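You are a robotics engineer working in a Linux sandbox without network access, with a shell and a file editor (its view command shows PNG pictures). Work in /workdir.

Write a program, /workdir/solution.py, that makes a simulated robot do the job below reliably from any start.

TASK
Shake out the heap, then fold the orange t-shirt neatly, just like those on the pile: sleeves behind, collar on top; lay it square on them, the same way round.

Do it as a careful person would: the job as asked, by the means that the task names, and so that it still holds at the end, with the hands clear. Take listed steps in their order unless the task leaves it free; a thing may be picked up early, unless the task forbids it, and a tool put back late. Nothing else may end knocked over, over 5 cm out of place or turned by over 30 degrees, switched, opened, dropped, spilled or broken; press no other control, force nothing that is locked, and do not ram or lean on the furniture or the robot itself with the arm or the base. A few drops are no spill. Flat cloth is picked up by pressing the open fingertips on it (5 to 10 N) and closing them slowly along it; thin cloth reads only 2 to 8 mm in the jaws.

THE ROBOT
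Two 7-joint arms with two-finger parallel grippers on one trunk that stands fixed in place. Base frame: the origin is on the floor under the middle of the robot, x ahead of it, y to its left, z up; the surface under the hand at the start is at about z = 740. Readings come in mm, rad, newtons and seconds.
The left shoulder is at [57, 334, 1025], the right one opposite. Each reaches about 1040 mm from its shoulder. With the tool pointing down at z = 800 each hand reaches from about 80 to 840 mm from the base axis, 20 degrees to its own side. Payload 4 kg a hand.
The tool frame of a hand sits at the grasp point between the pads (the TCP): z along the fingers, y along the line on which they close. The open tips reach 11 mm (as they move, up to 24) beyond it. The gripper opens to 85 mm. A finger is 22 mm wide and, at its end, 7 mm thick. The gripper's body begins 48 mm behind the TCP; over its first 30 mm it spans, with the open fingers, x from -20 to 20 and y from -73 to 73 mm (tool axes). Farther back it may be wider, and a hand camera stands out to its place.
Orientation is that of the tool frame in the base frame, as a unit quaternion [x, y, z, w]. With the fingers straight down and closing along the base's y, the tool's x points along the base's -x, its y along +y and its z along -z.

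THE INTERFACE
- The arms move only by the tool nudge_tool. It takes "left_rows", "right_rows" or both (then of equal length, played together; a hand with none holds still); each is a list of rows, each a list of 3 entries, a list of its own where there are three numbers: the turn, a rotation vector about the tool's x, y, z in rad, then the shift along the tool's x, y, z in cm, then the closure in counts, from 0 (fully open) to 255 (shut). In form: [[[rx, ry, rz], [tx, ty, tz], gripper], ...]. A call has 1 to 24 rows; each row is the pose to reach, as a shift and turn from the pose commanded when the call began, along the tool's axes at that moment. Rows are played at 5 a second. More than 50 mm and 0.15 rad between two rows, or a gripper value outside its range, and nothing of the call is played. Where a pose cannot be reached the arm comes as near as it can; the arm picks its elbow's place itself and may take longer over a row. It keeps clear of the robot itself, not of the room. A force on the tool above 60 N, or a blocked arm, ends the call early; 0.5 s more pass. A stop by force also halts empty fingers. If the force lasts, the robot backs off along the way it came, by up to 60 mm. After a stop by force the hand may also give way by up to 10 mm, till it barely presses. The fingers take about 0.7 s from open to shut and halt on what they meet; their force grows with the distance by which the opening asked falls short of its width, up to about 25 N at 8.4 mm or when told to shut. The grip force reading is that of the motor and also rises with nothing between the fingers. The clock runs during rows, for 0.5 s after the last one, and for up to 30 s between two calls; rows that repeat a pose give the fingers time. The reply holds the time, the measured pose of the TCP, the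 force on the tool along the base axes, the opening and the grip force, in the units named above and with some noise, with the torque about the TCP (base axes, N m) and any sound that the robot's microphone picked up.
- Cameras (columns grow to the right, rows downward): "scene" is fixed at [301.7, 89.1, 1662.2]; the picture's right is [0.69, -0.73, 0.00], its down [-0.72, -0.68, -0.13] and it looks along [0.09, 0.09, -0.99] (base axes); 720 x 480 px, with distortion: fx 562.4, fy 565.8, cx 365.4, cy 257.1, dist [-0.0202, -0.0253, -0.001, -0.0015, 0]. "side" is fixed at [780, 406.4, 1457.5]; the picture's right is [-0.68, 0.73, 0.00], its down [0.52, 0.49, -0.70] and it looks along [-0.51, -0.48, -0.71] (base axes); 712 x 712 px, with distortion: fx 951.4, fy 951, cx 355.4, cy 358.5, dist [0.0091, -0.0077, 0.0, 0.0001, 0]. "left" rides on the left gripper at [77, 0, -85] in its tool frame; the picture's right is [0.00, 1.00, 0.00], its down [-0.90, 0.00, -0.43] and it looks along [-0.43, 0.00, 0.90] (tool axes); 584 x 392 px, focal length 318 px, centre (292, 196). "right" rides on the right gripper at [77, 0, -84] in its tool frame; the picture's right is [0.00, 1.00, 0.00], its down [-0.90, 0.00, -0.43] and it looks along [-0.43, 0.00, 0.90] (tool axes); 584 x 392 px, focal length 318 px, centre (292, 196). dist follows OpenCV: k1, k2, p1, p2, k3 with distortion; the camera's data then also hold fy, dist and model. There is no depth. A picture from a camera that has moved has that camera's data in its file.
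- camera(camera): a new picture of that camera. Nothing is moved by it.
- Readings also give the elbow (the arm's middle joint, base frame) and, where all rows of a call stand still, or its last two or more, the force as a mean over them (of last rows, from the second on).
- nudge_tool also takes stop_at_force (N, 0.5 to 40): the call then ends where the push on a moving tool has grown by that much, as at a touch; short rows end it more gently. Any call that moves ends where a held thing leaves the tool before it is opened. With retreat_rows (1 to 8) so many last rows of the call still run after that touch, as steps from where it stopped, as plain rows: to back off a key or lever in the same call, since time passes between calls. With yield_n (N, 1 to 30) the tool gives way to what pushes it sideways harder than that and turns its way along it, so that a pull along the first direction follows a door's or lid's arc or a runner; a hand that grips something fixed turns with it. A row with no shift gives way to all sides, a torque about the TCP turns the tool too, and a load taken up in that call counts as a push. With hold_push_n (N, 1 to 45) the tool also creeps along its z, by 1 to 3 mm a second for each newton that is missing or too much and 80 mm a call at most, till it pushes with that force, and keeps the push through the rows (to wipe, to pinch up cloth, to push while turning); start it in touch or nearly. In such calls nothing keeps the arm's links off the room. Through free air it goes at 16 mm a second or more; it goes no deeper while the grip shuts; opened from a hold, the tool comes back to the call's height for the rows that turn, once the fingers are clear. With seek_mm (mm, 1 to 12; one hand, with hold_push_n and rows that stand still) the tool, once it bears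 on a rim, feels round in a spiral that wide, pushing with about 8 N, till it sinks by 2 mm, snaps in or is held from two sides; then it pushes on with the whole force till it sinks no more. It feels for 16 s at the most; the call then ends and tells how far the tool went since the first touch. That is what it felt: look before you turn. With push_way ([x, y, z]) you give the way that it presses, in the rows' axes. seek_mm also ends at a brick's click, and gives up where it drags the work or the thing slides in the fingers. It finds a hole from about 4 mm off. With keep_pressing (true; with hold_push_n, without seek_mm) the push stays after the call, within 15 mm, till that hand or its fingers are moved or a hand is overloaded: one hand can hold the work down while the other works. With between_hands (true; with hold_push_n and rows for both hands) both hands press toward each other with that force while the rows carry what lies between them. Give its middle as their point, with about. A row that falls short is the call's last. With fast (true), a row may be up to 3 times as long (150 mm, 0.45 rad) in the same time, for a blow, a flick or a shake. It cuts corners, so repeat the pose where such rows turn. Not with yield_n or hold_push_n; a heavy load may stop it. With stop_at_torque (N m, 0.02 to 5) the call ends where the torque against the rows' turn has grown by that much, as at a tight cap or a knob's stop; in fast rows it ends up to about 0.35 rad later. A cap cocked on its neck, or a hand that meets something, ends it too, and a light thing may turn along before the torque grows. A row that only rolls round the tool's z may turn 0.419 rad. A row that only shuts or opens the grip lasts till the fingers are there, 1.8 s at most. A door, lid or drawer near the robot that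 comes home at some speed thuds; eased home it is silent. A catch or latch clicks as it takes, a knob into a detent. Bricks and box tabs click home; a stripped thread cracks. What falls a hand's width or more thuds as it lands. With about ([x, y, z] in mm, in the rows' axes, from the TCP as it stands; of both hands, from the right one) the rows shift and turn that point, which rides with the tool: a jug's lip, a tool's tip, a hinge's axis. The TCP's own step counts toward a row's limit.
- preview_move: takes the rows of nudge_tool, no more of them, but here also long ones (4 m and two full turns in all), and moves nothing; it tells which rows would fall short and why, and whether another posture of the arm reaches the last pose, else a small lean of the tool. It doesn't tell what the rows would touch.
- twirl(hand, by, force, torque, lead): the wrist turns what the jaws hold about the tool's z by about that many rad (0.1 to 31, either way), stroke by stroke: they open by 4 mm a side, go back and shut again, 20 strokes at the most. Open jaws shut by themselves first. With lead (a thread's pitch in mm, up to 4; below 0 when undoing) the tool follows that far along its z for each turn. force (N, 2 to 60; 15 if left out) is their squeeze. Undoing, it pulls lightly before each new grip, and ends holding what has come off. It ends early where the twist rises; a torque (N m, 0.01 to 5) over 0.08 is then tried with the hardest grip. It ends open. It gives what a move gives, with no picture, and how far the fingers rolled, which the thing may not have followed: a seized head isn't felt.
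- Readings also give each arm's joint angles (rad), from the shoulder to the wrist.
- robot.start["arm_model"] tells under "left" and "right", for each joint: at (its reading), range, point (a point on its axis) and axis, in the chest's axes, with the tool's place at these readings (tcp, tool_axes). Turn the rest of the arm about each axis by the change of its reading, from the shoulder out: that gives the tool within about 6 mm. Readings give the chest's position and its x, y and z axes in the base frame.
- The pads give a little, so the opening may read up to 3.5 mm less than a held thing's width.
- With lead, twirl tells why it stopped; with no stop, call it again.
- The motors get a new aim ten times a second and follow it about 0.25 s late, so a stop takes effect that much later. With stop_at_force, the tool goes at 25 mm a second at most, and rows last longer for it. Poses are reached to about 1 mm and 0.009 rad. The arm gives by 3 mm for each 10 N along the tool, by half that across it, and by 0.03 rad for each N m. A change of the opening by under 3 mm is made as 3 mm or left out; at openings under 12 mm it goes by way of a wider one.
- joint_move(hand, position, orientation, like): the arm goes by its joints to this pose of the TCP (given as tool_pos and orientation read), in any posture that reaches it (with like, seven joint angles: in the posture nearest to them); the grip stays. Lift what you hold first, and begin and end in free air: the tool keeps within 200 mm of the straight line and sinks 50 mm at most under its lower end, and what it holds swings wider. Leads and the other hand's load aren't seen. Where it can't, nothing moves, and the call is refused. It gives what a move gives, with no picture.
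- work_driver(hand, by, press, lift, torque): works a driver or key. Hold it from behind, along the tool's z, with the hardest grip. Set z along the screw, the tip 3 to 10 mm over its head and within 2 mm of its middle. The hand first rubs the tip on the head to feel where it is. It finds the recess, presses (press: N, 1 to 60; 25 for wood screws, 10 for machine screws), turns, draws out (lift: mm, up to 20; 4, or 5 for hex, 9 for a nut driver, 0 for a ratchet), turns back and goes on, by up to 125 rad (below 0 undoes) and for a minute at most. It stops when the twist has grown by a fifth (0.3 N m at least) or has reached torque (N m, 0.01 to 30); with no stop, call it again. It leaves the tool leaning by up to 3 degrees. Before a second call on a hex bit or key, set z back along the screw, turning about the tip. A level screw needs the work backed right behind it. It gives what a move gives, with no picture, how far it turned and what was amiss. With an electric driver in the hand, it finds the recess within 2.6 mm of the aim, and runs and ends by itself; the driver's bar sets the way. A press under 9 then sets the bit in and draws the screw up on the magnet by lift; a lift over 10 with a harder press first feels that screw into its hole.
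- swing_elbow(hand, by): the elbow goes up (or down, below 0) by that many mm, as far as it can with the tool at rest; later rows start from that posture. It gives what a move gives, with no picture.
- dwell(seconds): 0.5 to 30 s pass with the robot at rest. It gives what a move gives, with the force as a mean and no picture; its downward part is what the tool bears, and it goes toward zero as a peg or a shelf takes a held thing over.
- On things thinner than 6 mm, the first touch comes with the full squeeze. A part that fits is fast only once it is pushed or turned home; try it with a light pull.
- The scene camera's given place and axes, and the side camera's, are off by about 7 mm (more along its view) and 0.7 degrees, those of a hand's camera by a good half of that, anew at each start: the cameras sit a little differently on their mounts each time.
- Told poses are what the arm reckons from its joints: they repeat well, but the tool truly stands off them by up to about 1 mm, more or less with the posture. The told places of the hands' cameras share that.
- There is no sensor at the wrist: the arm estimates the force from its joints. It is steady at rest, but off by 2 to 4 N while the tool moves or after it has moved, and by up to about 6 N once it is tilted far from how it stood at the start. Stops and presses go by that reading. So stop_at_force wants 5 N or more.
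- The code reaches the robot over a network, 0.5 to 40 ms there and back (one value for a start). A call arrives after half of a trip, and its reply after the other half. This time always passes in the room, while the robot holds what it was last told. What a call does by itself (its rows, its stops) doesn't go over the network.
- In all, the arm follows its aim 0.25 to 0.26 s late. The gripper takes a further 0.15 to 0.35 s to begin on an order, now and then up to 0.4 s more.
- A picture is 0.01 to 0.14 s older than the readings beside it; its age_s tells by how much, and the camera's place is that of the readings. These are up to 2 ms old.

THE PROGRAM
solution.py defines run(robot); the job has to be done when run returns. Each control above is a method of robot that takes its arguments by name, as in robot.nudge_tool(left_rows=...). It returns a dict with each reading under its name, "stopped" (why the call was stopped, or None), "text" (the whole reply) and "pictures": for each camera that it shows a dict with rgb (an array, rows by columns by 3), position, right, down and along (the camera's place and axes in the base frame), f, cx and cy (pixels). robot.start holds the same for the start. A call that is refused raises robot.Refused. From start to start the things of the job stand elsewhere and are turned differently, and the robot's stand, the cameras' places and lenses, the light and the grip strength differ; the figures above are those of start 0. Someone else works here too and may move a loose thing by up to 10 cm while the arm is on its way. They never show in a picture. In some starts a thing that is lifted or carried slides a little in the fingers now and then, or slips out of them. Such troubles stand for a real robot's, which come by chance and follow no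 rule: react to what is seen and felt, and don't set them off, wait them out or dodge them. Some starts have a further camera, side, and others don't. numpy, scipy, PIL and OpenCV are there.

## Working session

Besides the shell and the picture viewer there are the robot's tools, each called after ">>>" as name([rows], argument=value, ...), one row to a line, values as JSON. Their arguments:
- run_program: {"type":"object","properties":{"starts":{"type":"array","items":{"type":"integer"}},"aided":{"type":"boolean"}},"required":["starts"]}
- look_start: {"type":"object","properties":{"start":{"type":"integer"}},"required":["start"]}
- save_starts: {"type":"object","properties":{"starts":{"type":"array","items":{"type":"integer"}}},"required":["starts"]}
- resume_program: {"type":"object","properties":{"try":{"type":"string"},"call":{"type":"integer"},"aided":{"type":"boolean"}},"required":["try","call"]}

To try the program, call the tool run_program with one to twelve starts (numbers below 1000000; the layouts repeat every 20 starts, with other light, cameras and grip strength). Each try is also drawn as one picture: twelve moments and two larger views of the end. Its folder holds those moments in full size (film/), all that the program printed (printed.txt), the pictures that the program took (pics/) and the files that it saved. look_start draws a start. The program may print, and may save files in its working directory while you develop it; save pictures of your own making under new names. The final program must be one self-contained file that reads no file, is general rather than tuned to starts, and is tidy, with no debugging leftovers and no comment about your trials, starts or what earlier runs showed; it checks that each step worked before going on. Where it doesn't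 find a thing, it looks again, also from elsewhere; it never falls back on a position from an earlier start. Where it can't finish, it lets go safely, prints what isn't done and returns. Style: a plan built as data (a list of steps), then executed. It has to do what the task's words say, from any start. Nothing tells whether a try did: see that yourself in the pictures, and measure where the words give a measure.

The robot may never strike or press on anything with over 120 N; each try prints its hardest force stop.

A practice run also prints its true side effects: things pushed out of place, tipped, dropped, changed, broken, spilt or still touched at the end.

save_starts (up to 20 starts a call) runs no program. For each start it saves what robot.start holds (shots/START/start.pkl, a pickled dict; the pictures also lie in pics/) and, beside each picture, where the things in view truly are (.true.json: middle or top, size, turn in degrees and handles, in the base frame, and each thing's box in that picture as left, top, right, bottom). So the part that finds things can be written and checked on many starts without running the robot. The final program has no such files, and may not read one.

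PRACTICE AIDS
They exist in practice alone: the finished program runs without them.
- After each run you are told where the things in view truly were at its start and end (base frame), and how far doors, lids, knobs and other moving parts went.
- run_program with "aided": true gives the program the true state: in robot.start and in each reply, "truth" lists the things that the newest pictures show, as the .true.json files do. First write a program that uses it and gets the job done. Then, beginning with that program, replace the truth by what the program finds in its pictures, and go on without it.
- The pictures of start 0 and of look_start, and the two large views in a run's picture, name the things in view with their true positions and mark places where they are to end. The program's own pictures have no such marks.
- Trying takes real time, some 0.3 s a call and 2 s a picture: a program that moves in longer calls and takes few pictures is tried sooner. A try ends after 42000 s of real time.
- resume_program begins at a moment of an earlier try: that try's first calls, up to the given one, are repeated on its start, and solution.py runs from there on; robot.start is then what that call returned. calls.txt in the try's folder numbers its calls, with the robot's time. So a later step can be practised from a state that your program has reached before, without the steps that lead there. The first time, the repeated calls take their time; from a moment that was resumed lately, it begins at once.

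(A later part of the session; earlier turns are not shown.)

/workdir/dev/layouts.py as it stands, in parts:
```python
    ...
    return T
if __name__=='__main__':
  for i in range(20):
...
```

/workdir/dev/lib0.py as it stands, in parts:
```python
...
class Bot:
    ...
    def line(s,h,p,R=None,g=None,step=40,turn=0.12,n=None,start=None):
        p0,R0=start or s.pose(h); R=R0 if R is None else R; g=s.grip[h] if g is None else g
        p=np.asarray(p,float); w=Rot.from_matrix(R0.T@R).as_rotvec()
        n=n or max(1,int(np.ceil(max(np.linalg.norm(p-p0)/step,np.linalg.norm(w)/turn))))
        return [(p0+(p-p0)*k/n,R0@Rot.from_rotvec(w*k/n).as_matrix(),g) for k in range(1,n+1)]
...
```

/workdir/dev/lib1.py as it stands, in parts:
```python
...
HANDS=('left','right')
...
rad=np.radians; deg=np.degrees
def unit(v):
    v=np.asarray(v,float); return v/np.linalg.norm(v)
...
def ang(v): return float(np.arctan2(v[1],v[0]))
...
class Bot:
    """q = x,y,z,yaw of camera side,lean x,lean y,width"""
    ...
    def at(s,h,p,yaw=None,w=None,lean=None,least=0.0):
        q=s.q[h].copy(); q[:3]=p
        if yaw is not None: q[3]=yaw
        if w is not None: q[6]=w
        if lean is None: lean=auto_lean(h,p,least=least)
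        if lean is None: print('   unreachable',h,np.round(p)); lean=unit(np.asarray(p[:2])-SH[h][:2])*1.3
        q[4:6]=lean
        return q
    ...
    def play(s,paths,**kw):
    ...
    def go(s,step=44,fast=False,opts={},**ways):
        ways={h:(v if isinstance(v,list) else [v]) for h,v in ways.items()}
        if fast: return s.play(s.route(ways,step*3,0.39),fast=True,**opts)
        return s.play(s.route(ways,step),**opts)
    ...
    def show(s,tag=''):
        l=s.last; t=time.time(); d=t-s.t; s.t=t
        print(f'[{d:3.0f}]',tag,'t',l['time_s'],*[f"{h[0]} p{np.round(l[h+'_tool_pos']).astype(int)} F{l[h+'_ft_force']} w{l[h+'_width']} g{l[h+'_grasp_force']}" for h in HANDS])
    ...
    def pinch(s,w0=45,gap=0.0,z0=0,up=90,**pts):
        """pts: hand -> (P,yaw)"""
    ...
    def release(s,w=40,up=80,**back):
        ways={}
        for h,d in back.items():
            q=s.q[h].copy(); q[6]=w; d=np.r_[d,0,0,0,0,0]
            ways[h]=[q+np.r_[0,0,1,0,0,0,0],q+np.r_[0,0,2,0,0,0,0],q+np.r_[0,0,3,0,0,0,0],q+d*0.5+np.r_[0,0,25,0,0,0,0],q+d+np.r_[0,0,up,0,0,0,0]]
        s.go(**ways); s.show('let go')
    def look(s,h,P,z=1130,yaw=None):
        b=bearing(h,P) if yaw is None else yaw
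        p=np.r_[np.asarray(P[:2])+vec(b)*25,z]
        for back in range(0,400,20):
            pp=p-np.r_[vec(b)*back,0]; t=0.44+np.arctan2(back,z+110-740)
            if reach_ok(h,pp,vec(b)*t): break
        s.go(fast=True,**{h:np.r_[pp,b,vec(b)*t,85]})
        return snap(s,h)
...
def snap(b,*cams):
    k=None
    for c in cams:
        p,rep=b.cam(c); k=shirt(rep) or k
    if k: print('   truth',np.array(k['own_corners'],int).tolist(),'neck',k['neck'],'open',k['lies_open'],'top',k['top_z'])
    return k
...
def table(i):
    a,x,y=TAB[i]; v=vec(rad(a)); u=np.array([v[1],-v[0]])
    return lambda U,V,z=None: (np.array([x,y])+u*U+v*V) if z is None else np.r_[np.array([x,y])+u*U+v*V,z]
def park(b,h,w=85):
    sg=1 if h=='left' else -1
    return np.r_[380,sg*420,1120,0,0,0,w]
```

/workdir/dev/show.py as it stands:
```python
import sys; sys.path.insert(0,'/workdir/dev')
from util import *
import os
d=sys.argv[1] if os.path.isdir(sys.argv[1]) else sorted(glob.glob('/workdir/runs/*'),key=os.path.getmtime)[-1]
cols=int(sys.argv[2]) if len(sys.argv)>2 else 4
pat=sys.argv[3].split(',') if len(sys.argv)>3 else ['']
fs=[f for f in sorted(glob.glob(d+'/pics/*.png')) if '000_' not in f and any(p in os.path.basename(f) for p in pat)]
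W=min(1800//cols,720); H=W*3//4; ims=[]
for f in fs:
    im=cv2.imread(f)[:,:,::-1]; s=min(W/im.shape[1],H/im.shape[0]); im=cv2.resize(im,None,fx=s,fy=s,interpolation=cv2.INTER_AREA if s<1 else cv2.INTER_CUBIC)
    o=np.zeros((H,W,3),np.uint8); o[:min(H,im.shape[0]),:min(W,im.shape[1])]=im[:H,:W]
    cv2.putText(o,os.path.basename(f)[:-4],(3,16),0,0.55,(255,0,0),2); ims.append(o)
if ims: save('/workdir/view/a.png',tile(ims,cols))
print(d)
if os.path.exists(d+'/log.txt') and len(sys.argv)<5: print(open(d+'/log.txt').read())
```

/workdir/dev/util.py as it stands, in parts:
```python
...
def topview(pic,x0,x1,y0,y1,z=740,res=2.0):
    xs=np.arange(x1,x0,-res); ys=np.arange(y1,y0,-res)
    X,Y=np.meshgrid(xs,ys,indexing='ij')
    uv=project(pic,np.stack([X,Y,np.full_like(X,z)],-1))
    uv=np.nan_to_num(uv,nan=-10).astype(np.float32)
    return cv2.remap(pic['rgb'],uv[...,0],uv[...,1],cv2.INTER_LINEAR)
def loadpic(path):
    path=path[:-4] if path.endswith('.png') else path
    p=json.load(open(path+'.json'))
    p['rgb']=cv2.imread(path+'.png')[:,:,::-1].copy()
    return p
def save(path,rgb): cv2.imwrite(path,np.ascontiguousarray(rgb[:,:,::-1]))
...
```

```bash
cd /workdir; python3 dev/show.py last 4
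```

```text
/workdir/runs/005_start0
   truth [[527, 85, 741], [454, 83, 741], [408, 190, 741], [496, 6, 741]] neck [366.0, 118.0, 745.0] open 0.2 top 851.0
[ 26] pressed t 8.7 l p[409 189 765] F[1.0, 1.7, 9.8] w41.1 g1.5 r p[500   0 766] F[-1.8, -0.1, 7.4] w41.1 g0.8
[ 23] pinched t 10.0 l p[408 189 767] F[-0.2, -0.5, 11.5] w3.5 g24.5 r p[501   1 768] F[-1.6, 2.1, 10.1] w3.3 g6.3
[ 49] lifted t 13.5 l p[ 379  176 1167] F[1.0, -1.0, 0.2] w3.5 g24.9 r p[ 400 -204 1165] F[-1.2, 0.4, -1.2] w3.3 g6.1
   truth [[410, -187, 874], [383, 113, 870], [379, 176, 1149], [420, -204, 1121]] neck [364.0, -7.0, 1013.0] open 0.18 top 1162.0
[ 37] shaken t 16.5 l p[ 379  176 1167] F[0.6, 1.3, 1.3] w3.5 g25.1 r p[ 400 -204 1165] F[-2.6, 0.0, 0.0] w3.3 g5.3
   truth [[502, -182, 891], [491, 117, 886], [379, 177, 1148], [423, -203, 1124]] neck [377.0, -7.0, 1009.0] open 0.32 top 1162.0
[ 46] laid t 20.5 l p[629 194 781] F[1.2, -1.3, -0.1] w3.5 g24.9 r p[ 650 -193  783] F[-1.3, 0.3, -0.9] w3.3 g5.7
   truth [[387, -194, 749], [367, 123, 743], [629, 194, 763], [636, -184, 741]] neck [520.0, 5.0, 768.0] open 0.59 top 784.0
[ 17] let go t 22.4 l p[628 214 862] F[1.0, 2.5, 1.3] w40.5 g0.0 r p[ 649 -212  864] F[-1.1, 1.7, 0.1] w40.0 g0.0
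   truth [[387, -194, 749], [367, 123, 743], [628, 200, 750], [634, -186, 741]] neck [508.0, 3.0, 761.0] open 0.61 top 780.0
   truth [[387, -194, 749], [367, 123, 743], [628, 200, 750], [634, -186, 741]] neck [508.0, 3.0, 761.0] open 0.61 top 780.0
[  8] end t 26.8 l p[ 381  420 1120] F[0.9, 0.4, 0.6] w84.7 g0.0 r p[ 513    0 1131] F[0.0, 0.9, 1.1] w85.1 g0.0
```

View /workdir/view/a.png

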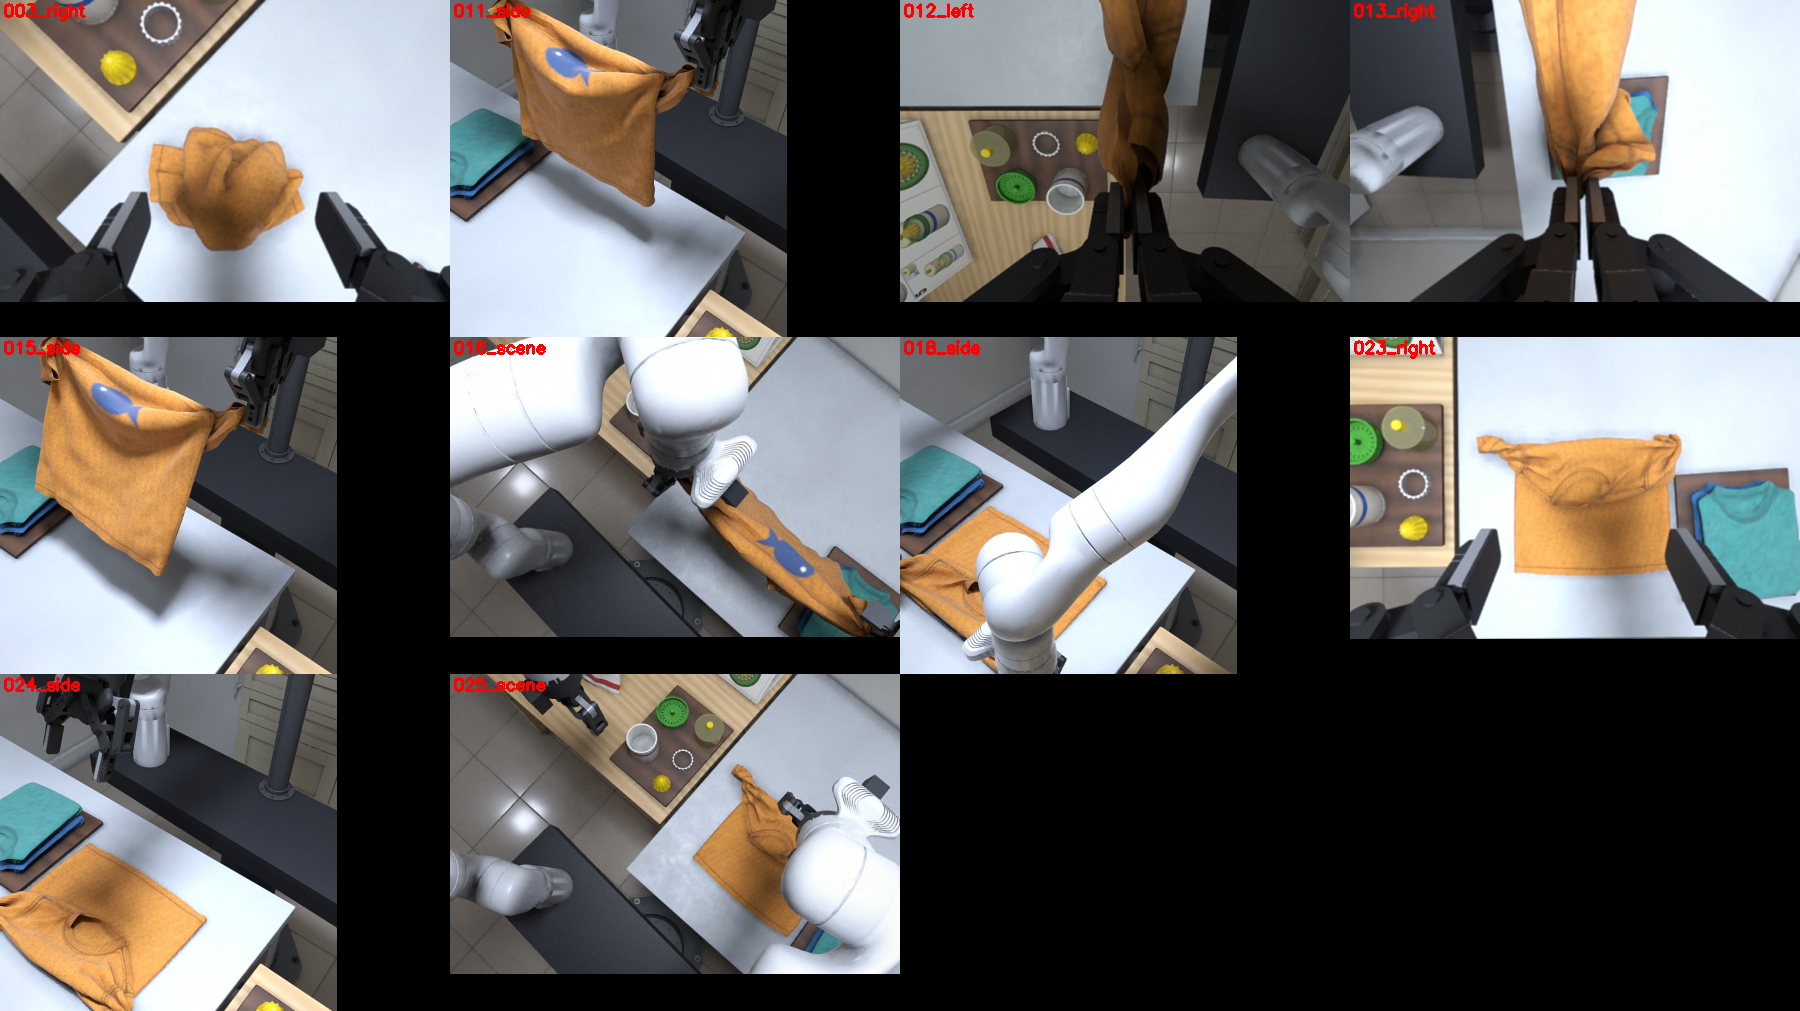

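```bash
cd /workdir; cat > dev/e5.py <<'EOF'
def run(robot):
    b=Bot(robot); T=table(0); k=snap(b,'right')
    H0,H1=[np.array(p[:2]) for p in k['own_corners'][:2]]
    e=unit(H0-H1); n=np.array([-e[1],e[0]]); a=ang(e)
    b.go(fast=True,right=b.at('right',np.r_[H0,1000],a+np.pi))
    b.pinch(w0=40,left=(H1+e*12+n*10,a),right=(H0-e*12+n*10,a+np.pi))
    half=(np.linalg.norm(H0-H1)-24)/2-3; u0=215
    yl,yr=rad(-87),rad(93)
    L=lambda v,z: b.at('left',T(u0-half,v,z),yl); R=lambda v,z: b.at('right',T(u0+half,v,z),yr)
    P=[(170,860),(280,1050),(330,1230)]
    b.go(left=[L(*p) for p in P],right=[R(*p) for p in P]); b.show('lifted'); snap(b,'side')
    dx=np.r_[T(0,1)-T(0,0),0,0,0,0,0]*45; dz=np.r_[0,0,-25,0,0,0,0]
    b.play({h:[b.q[h]+dx,b.q[h]+dx,b.q[h]-dx+dz,b.q[h]-dx+dz]*2+[b.q[h]]*2 for h in HANDS},fast=True); b.show('shaken'); snap(b,'side')
    b.go(left=L(470,1200),right=R(470,1200)); b.show('out'); snap(b,'side')
    P=[(440,1140),(330,1010),(200,890),(80,800),(30,778)]
    b.go(left=[L(*p) for p in P],right=[R(*p) for p in P]); b.show('laid')
    b.release(left=[-20,0],right=[-20,0])
    b.go(fast=True,left=park(b,'left'))
    b.look('right',T(220,200),yaw=rad(3),z=1150); snap(b,'side'); b.show('end')
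EOF
cat dev/lib1.py dev/e5.py > solution.py; tail -3 runs/005_start0/calls.txt
```

```text
20 26.8 s camera
21 26.9 s camera
22 26.9 s camera
```

>>> resume_program(try="005_start0", call=22, aided=true)

```text
start 0: the program ran to its end; ended at 57 s after 17 calls; force stops 0; side effects: none; picture: runs/006_start0/film.png
truly, at the start (base frame, mm): small orange t-shirt middle [448.0, 87.0, 772.0], its own corners (two of the hem, then the upper outer ends) [[527.0, 85.0, 741.0], [454.0, 83.0, 741.0], [408.0, 190.0, 741.0], [496.0, 6.0, 741.0]], the middle of its top edge [366.0, 118.0, 745.0], 20% lying open; squeezer cover middle [641.0, 326.0, 785.0], turned -87.0 degrees; pip ring middle [538.0, 324.0, 759.0], turned -87.0 degrees; squeezer cone middle [451.0, 319.0, 773.0], turned -87.0 degrees; squeezer beaker middle [490.0, 425.0, 787.0], turned -87.0 degrees; squeezer board middle [553.0, 381.0, 746.0], turned -87.0 degrees; squeezer strainer middle [615.0, 438.0, 765.0], turned -87.0 degrees; folded teal t-shirt middle [461.0, -328.0, 783.0], turned -82.0 degrees; folded blue t-shirt middle [472.0, -320.0, 762.0], turned -85.0 degrees; linen board middle [465.0, -322.0, 746.0], turned -84.0 degrees; citrus squeezer leaflet middle [890.0, 505.0, 873.0], turned -87.0 degrees
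truly, at the end (base frame, mm): small orange t-shirt middle [491.0, -1.0, 745.0], its own corners (two of the hem, then the upper outer ends) [[275.0, -168.0, 746.0], [272.0, 142.0, 757.0], [568.0, 171.0, 748.0], [580.0, -158.0, 741.0]], the middle of its top edge [688.0, 10.0, 742.0], 91% lying open; squeezer beaker middle [490.0, 425.0, 787.0], turned -87.0 degrees; squeezer cone middle [451.0, 319.0, 773.0], turned -87.0 degrees; pip ring middle [538.0, 324.0, 759.0], turned -87.0 degrees; squeezer board middle [553.0, 381.0, 746.0], turned -87.0 degrees; squeezer strainer middle [615.0, 438.0, 765.0], turned -87.0 degrees; squeezer cover middle [641.0, 326.0, 785.0], turned -87.0 degrees
```

```bash
cd /workdir; python3 dev/show.py last 3
```

```text
/workdir/runs/006_start0
   truth [[387, -194, 749], [367, 123, 743], [628, 200, 750], [634, -186, 741]] neck [508.0, 3.0, 761.0] open 0.61 top 780.0
[ 13] pressed t 32.5 l p[378 111 764] F[0.6, 0.0, 5.7] w40.7 g0.7 r p[ 396 -182  764] F[0.1, -0.1, 7.3] w40.5 g0.8
[ 15] pinched t 33.6 l p[378 111 766] F[1.4, -0.2, 6.4] w2.9 g24.1 r p[ 397 -181  766] F[0.0, 0.5, 5.9] w3.5 g24.9
[ 44] lifted t 37.5 l p[ 581  152 1227] F[1.3, -0.5, 0.8] w2.4 g25.0 r p[ 596 -136 1226] F[-0.2, 2.4, -0.6] w3.5 g25.2
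   truth [[601, -146, 1207], [584, 156, 1207], [575, 181, 879], [583, -163, 877]] neck [593.0, 14.0, 804.0] open 0.15 top 1220.0
[ 58] shaken t 44.1 l p[ 580  152 1227] F[1.3, 0.1, 0.9] w2.4 g24.9 r p[ 595 -136 1226] F[-2.1, 0.6, -1.4] w3.5 g24.4
   truth [[600, -146, 1207], [584, 156, 1207], [567, 188, 880], [585, -164, 877]] neck [576.0, 13.0, 804.0] open 0.15 top 1220.0
[ 22] out t 46.3 l p[ 720  158 1200] F[1.7, 0.0, -0.4] w2.4 g25.1 r p[ 735 -128 1201] F[-1.0, 1.8, -0.2] w3.5 g24.7
   truth [[745, -137, 1183], [729, 161, 1181], [715, 186, 848], [737, -157, 855]] neck [728.0, 7.0, 778.0] open 0.15 top 1196.0
[ 43] laid t 51.0 l p[280 136 778] F[1.6, 0.2, -0.1] w2.4 g25.0 r p[ 297 -152  777] F[-0.8, -0.1, 0.5] w3.5 g24.6
[ 11] let go t 52.7 l p[260 136 859] F[-0.3, 0.6, 1.5] w40.5 g0.1 r p[ 277 -152  858] F[-1.3, -0.8, -0.4] w40.5 g0.0
   truth [[275, -168, 746], [272, 142, 757], [568, 171, 748], [580, -158, 741]] neck [688.0, 10.0, 742.0] open 0.91 top 772.0
   truth [[275, -168, 746], [272, 142, 757], [568, 171, 748], [580, -158, 741]] neck [688.0, 10.0, 742.0] open 0.91 top 772.0
[  8] end t 56.5 l p[ 381  419 1120] F[2.7, 1.1, 0.8] w84.7 g0.1 r p[ 484   -3 1150] F[-0.1, 0.6, -1.0] w85.1 g0.1
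```

View /workdir/view/a.png

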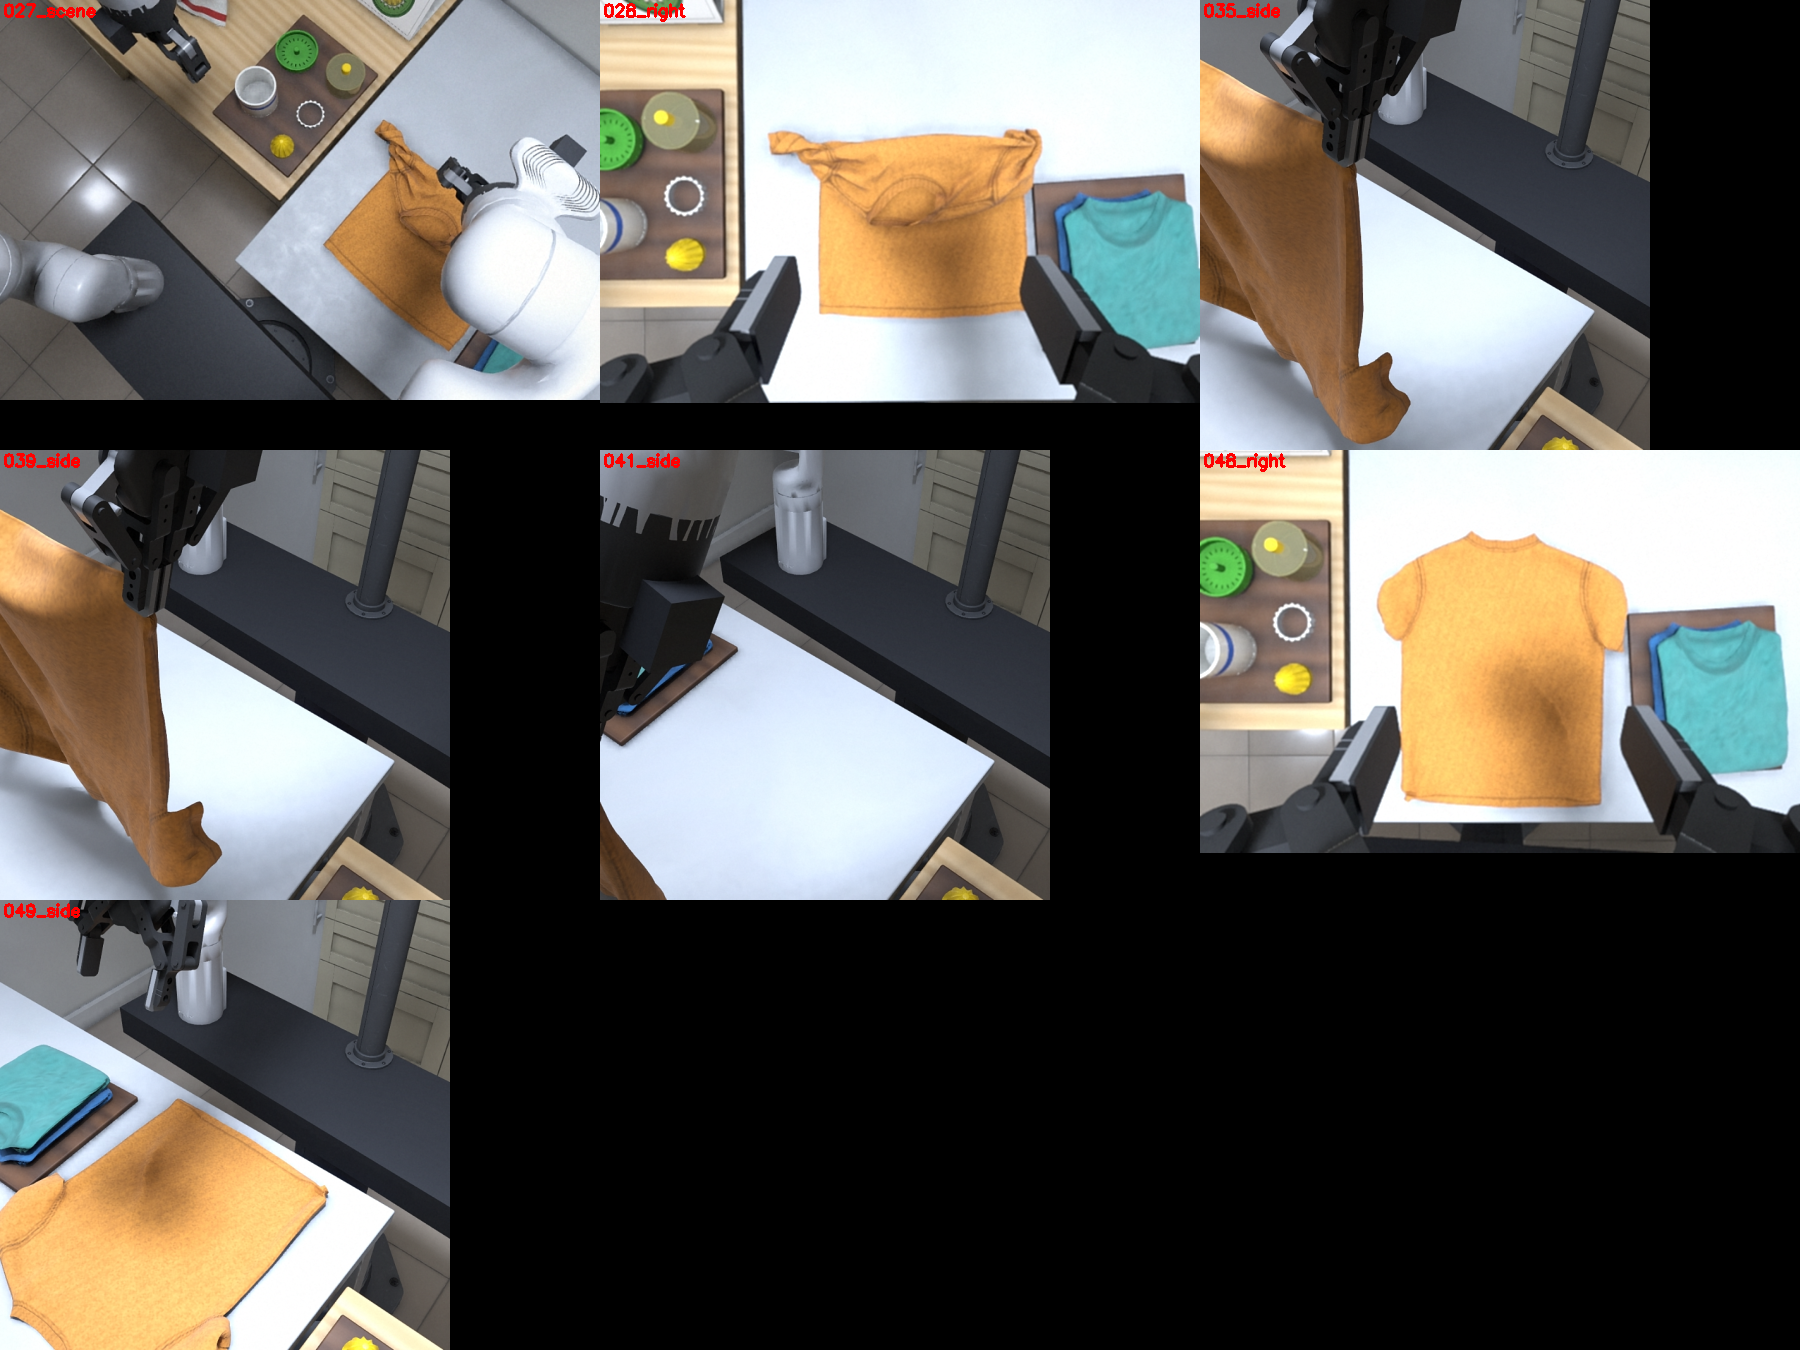

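```bash
cd /workdir; cat > dev/top.py <<'EOF'
import sys; sys.path.insert(0,'/workdir/dev')
from util import *
def gridtop(f,x0,x1,y0,y1,z=743,res=0.8,grid=50):
    t=np.ascontiguousarray(topview(loadpic(f),x0,x1,y0,y1,z,res))
    if grid:
        o=t.copy()
        for x in range(int(np.ceil(x0/grid))*grid,int(x1),grid): r=int((x1-x)/res); cv2.line(o,(0,r),(t.shape[1],r),(0,0,255),1); cv2.putText(t,str(x),(0,r),0,0.4,(255,0,0),1)
        for y in range(int(np.ceil(y0/grid))*grid,int(y1),grid): c=int((y1-y)/res); cv2.line(o,(c,0),(c,t.shape[0]),(0,0,255),1); cv2.putText(t,str(y),(c,10),0,0.4,(255,0,0),1)
        t=cv2.addWeighted(t,0.75,o,0.25,0)
    return t
if __name__=='__main__':
    a=sys.argv; box=[float(v) for v in a[1].split(',')]
    save('/workdir/view/a.png',np.hstack([gridtop(f,*box) for f in a[2:]]))
EOF
python3 dev/top.py 230,750,-480,260,743,0.7 runs/006_start0/pics/048_right; tail -2 runs/006_start0/calls.txt
```

```text
38 56.5 s camera
39 56.5 s camera
```

View /workdir/view/a.png

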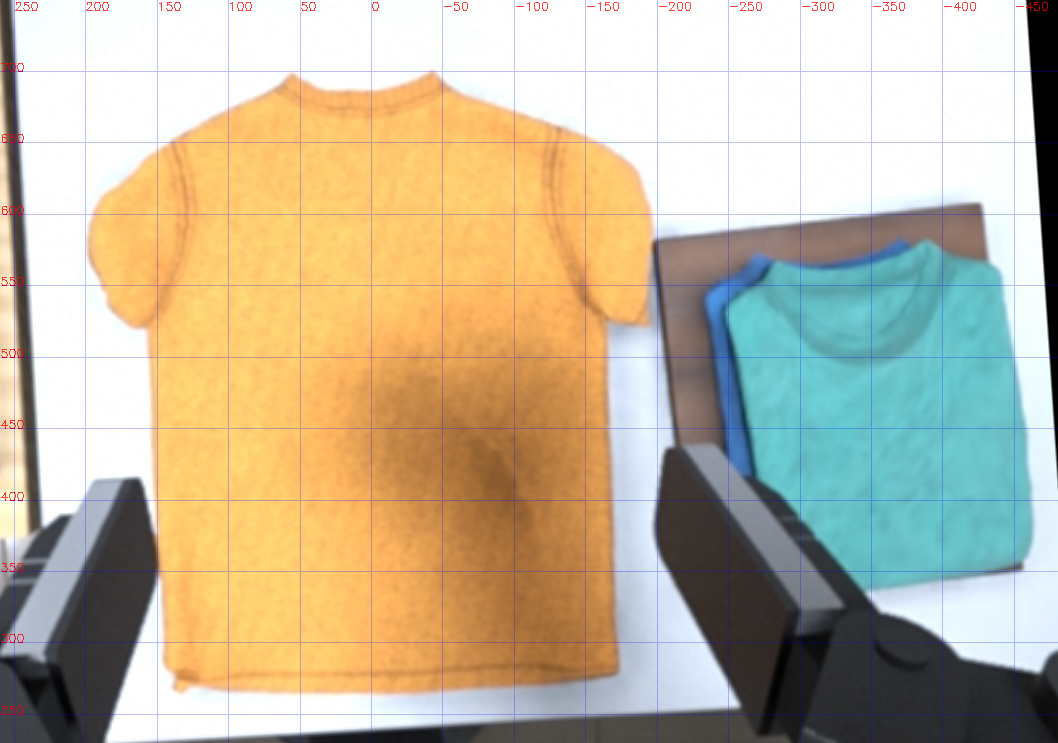

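```bash
cd /workdir; ls; ls runs dev; cat dev/lib1.py; cat dev/e4.py; cat dev/e5.py
```

```text
dev
pics
runs
shots
solution.py
start0
view
dev:
e1.py
e2.py
e3.py
e4.py
e5.py
layouts.py
lib0.py
lib1.py
show.py
top.py
util.py

runs:
002_start0
003_start0
003_start13
004_start0
004_start10
004_start11
004_start12
004_start13
004_start14
004_start19
004_start2
004_start3
004_start4
004_start7
004_start9
005_start0
006_start0
import time, pickle
import numpy as np, cv2
from scipy.spatial.transform import Rotation as Rot
HANDS=('left','right')
_log=open('log.txt','w')
def print(*a): _log.write(' '.join(map(str,a))+'\n'); _log.flush()
SH={'left':np.array([57.,334,1025]),'right':np.array([57.,-334,1025])}
rad=np.radians; deg=np.degrees
def unit(v):
    v=np.asarray(v,float); return v/np.linalg.norm(v)
def vec(a): return np.array([np.cos(a),np.sin(a)])
def ang(v): return float(np.arctan2(v[1],v[0]))
def wrap(a): return (a+np.pi)%(2*np.pi)-np.pi
def rot_of(q):
    return Rot.from_rotvec([q[5],-q[4],0]).as_matrix()@Rot.from_euler('z',q[3]).as_matrix()@np.diag([1.,-1,-1])
def reach_ok(h,p,lean,margin=30):
    t=np.hypot(*lean); z=np.r_[np.sinc(t/np.pi)*np.asarray(lean),-np.cos(t)]
    w=np.asarray(p[:3])-309.4*z-SH[h]; d=np.linalg.norm(w)
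    if d>735-margin or d<260: return False
    a=np.arccos((314.3**2+d*d-420.8**2)/(2*314.3*d)); e=w/d; up=unit(np.array([0,0,1.])-e*e[2])
    return (e*np.cos(a)-up*np.sin(a))@z>np.cos(rad(108))
def auto_lean(h,p,along=None,least=0.0):
    if np.linalg.norm(np.asarray(p[:2])-SH[h][:2])<400 and p[2]<1000: return np.zeros(2)
    d=unit(np.asarray(p[:2])-SH[h][:2]) if along is None else along
    for t in np.arange(least,1.75,0.02):
        if reach_ok(h,p,d*t): return d*t
    return None
def bearing(h,p): return ang(np.asarray(p[:2])-SH[h][:2])
def near(a,ref): return ref+wrap(a-ref)
def ext(w):
    s=(w/2-5)/57.15; return 24.3-57.15*(1-np.sqrt(1-s*s))
def cnt(w): return int(round(np.clip(255*(1-w/85.),0,255)))
class Bot:
    """q = x,y,z,yaw of camera side,lean x,lean y,width"""
    def __init__(s,robot,yaw0=None):
        s.r=robot; s.last=robot.start; s.q={}; s.t=time.time()
        for h in HANDS:
            p,R=s.pose(h); j7=s.last[h+'_joint angles'][6]
            s.q[h]=np.r_[s.read(h,bearing(h,p)+(-j7 if h=='left' else j7)),s.last[h+'_width'] if s.last[h+'_width']>14 else 0]
    def pose(s,h): return np.array(s.last[h+'_tool_pos'],float), Rot.from_quat(s.last[h+'_orientation']).as_matrix()
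    def read(s,h,ref):
        p,R=s.pose(h); z=R[:,2]; t=np.arccos(np.clip(-z[2],-1,1)); lean=z[:2]/max(np.hypot(*z[:2]),1e-9)*t
        x=Rot.from_rotvec([-lean[1],lean[0],0]).apply(R[:,0])
        return np.r_[p,near(ang(x),ref),lean]
    def keep(s,rep):
        if 'left_tool_pos' in rep: s.last=rep
        return rep
    def at(s,h,p,yaw=None,w=None,lean=None,least=0.0):
        q=s.q[h].copy(); q[:3]=p
        if yaw is not None: q[3]=yaw
        if w is not None: q[6]=w
        if lean is None: lean=auto_lean(h,p,least=least)
        if lean is None: print('   unreachable',h,np.round(p)); lean=unit(np.asarray(p[:2])-SH[h][:2])*1.3
        q[4:6]=lean
        return q
    def rows(s,h,qs):
        p0,R0=s.pose(h)
        return [[Rot.from_matrix(R0.T@rot_of(q)).as_rotvec().tolist(),(R0.T@(q[:3]-p0)/10).tolist(),cnt(q[6])] for q in qs]
    def play(s,paths,**kw):
        n=max(len(p) for p in paths.values())
        for i in range(0,n,24):
            part={h:(list(p)+[p[-1]]*(n-len(p)))[i:i+24] for h,p in paths.items()}
            rep=s.keep(s.r.nudge_tool(**{h+'_rows':s.rows(h,p) for h,p in part.items()},**kw))
            for h,p in part.items():
                s.q[h]=np.r_[s.read(h,p[-1][3]),p[-1][6]]
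                e=np.linalg.norm(s.q[h][:3]-p[-1][:3])
                if e>6 or abs(s.q[h][3]-p[-1][3])>0.08: print('   short',h,round(e),np.round(s.q[h]-p[-1],2),s.last[h+'_joint angles'])
            if rep['stopped']:
                print('   stopped',rep['stopped']); break
        return rep
    def route(s,ways,step=44,turn=0.13,start=None):
        """ways: hand -> list of q (same length)"""
        prev={h:(start or s.q)[h] for h in ways}; out={h:[] for h in ways}
        for k in range(len(next(iter(ways.values())))):
            n=1
            for h in ways:
                d=ways[h][k]-prev[h]
                n=max(n,int(np.ceil(max(np.linalg.norm(d[:3])/step,np.hypot(abs(d[3])+0.3*np.hypot(*d[4:6]),np.hypot(*d[4:6]))/turn))))
            for h in ways:
                out[h]+=[prev[h]+(ways[h][k]-prev[h])*j/n for j in range(1,n+1)]; prev[h]=ways[h][k]
        return out
    def go(s,step=44,fast=False,opts={},**ways):
        ways={h:(v if isinstance(v,list) else [v]) for h,v in ways.items()}
        if fast: return s.play(s.route(ways,step*3,0.39),fast=True,**opts)
        return s.play(s.route(ways,step),**opts)
    def cam(s,c):
        rep=s.r.camera(camera=c); s.keep(rep); return rep['pictures'][c],rep
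    def show(s,tag=''):
        l=s.last; t=time.time(); d=t-s.t; s.t=t
        print(f'[{d:3.0f}]',tag,'t',l['time_s'],*[f"{h[0]} p{np.round(l[h+'_tool_pos']).astype(int)} F{l[h+'_ft_force']} w{l[h+'_width']} g{l[h+'_grasp_force']}" for h in HANDS])
    def pinch_pose(s,h,P,yaw,w,gap):
        """tips' lowest corner gap mm over the table; tilt about the closing axis"""
        P=np.r_[P[:2],760.]; d=vec(yaw)
        lean=auto_lean(h,P,along=d*np.sign(d@(P[:2]-SH[h][:2])))
        if lean is None: lean=d*0.8
        t=lean@d; e=ext(w)
        return np.r_[P[:2]-d*(e*np.sin(t)),740+gap+e*np.cos(t)+10*abs(np.sin(t)),yaw,lean,w]
    def pinch(s,w0=45,gap=0.0,z0=0,up=90,**pts):
        """pts: hand -> (P,yaw)"""
        W=lambda h: w0[h] if isinstance(w0,dict) else w0
        pp=lambda h,w,g: s.pinch_pose(h,pts[h][0],pts[h][1],w,g+z0)
        s.go(fast=True,**{h:pp(h,W(h),up) for h in pts})
        paths=s.route({h:[pp(h,W(h),14)] for h in pts})
        for h in pts: paths[h]+=[pp(h,W(h),3),pp(h,W(h),gap)]
        s.play(paths); s.show('pressed')
        s.play({h:[pp(h,0,gap+1.5),pp(h,0,gap+1.8),pp(h,0,gap+2.1)] for h in pts}); s.show('pinched')
    def release(s,w=40,up=80,**back):
        ways={}
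        for h,d in back.items():
            q=s.q[h].copy(); q[6]=w; d=np.r_[d,0,0,0,0,0]
            ways[h]=[q+np.r_[0,0,1,0,0,0,0],q+np.r_[0,0,2,0,0,0,0],q+np.r_[0,0,3,0,0,0,0],q+d*0.5+np.r_[0,0,25,0,0,0,0],q+d+np.r_[0,0,up,0,0,0,0]]
        s.go(**ways); s.show('let go')
    def look(s,h,P,z=1130,yaw=None):
        b=bearing(h,P) if yaw is None else yaw
        p=np.r_[np.asarray(P[:2])+vec(b)*25,z]
        for back in range(0,400,20):
            pp=p-np.r_[vec(b)*back,0]; t=0.44+np.arctan2(back,z+110-740)
            if reach_ok(h,pp,vec(b)*t): break
        s.go(fast=True,**{h:np.r_[pp,b,vec(b)*t,85]})
        return snap(s,h)
def shirt(rep):
    t=rep.get('truth')
    if isinstance(t,dict): t=t.get('things',t)
    for k in t or []:
        if 'orange' in k['name']: return k
def snap(b,*cams):
    k=None
    for c in cams:
        p,rep=b.cam(c); k=shirt(rep) or k
    if k: print('   truth',np.array(k['own_corners'],int).tolist(),'neck',k['neck'],'open',k['lies_open'],'top',k['top_z'])
    return k
TAB={0:(3,247,205),2:(7,428,290),3:(-1,356,257),4:(0,298,358),7:(-1,216,-195),9:(3,342,-242),10:(-6,380,121),11:(-5,281,245),12:(0,224,524),13:(0,296,148),14:(-6,370,-253),19:(-4,459,250)}
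HEAP={0:(448,87),2:(651,142),3:(605,123),4:(501,236),7:(392,-386),9:(525,-381),10:(572,-113),11:(407,59),12:(395,395),13:(469,25),14:(570,-464),19:(614,86)}
def which(k): return min(HEAP,key=lambda i:np.hypot(*(np.array(HEAP[i])-k['centre'][:2])))
def table(i):
    a,x,y=TAB[i]; v=vec(rad(a)); u=np.array([v[1],-v[0]])
    return lambda U,V,z=None: (np.array([x,y])+u*U+v*V) if z is None else np.r_[np.array([x,y])+u*U+v*V,z]
def park(b,h,w=85):
    sg=1 if h=='left' else -1
    return np.r_[380,sg*420,1120,0,0,0,w]
def run(robot):
    b=Bot(robot); k=shirt(robot.start); T=table(which(k))
    c=np.array(k['centre'][:2]); A=np.array(k['own_corners'][2][:2]); B=np.array(k['own_corners'][3][:2])
    b.go(fast=True,left=park(b,'left'),right=park(b,'right'))
    b.look('right',c,z=1000)
    b.go(fast=True,right=b.at('right',np.r_[B-[0,80],1000]))
    B=B+unit(B-c)*8
    b.pinch(w0=40,left=(A,rad(-60)),right=(B,rad(20)))
    yl,yr=rad(-87),rad(93)
    L=lambda u,v,z,y=yl: b.at('left',T(u,v,z),y); R=lambda u,v,z,y=yr: b.at('right',T(u,v,z),y)
    b.go(left=[b.at('left',np.r_[A,900]),L(35,130,1170)],right=[b.at('right',np.r_[B,900]),R(415,130,1170)]); b.show('lifted'); snap(b,'side','left','right')
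    dx=np.r_[T(0,1)-T(0,0),0,0,0,0,0]*45; dz=np.r_[0,0,-25,0,0,0,0]
    b.play({h:[b.q[h]+dx,b.q[h]+dx,b.q[h]-dx+dz,b.q[h]-dx+dz]*2+[b.q[h]]*2 for h in HANDS},fast=True); b.show('shaken'); snap(b,'side','scene')
    P=[(10,1100),(90,1000),(200,890),(330,800),(380,782)]
    b.go(left=[L(30,v,z) for v,z in P],right=[R(420,v,z) for v,z in P]); b.show('laid'); snap(b,'side')
    b.release(left=[0,20],right=[0,-20])
    b.go(fast=True,left=park(b,'left'))
    b.look('right',T(220,230),yaw=rad(3)); snap(b,'side','scene'); b.show('end')
def run(robot):
    b=Bot(robot); T=table(0); k=snap(b,'right')
    H0,H1=[np.array(p[:2]) for p in k['own_corners'][:2]]
    e=unit(H0-H1); n=np.array([-e[1],e[0]]); a=ang(e)
    b.go(fast=True,right=b.at('right',np.r_[H0,1000],a+np.pi))
    b.pinch(w0=40,left=(H1+e*12+n*10,a),right=(H0-e*12+n*10,a+np.pi))
    half=(np.linalg.norm(H0-H1)-24)/2-3; u0=215
    yl,yr=rad(-87),rad(93)
    L=lambda v,z: b.at('left',T(u0-half,v,z),yl); R=lambda v,z: b.at('right',T(u0+half,v,z),yr)
    P=[(170,860),(280,1050),(330,1230)]
    b.go(left=[L(*p) for p in P],right=[R(*p) for p in P]); b.show('lifted'); snap(b,'side')
    dx=np.r_[T(0,1)-T(0,0),0,0,0,0,0]*45; dz=np.r_[0,0,-25,0,0,0,0]
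    b.play({h:[b.q[h]+dx,b.q[h]+dx,b.q[h]-dx+dz,b.q[h]-dx+dz]*2+[b.q[h]]*2 for h in HANDS},fast=True); b.show('shaken'); snap(b,'side')
    b.go(left=L(470,1200),right=R(470,1200)); b.show('out'); snap(b,'side')
    P=[(440,1140),(330,1010),(200,890),(80,800),(30,778)]
    b.go(left=[L(*p) for p in P],right=[R(*p) for p in P]); b.show('laid')
    b.release(left=[-20,0],right=[-20,0])
    b.go(fast=True,left=park(b,'left'))
    b.look('right',T(220,200),yaw=rad(3),z=1150); snap(b,'side'); b.show('end')
```

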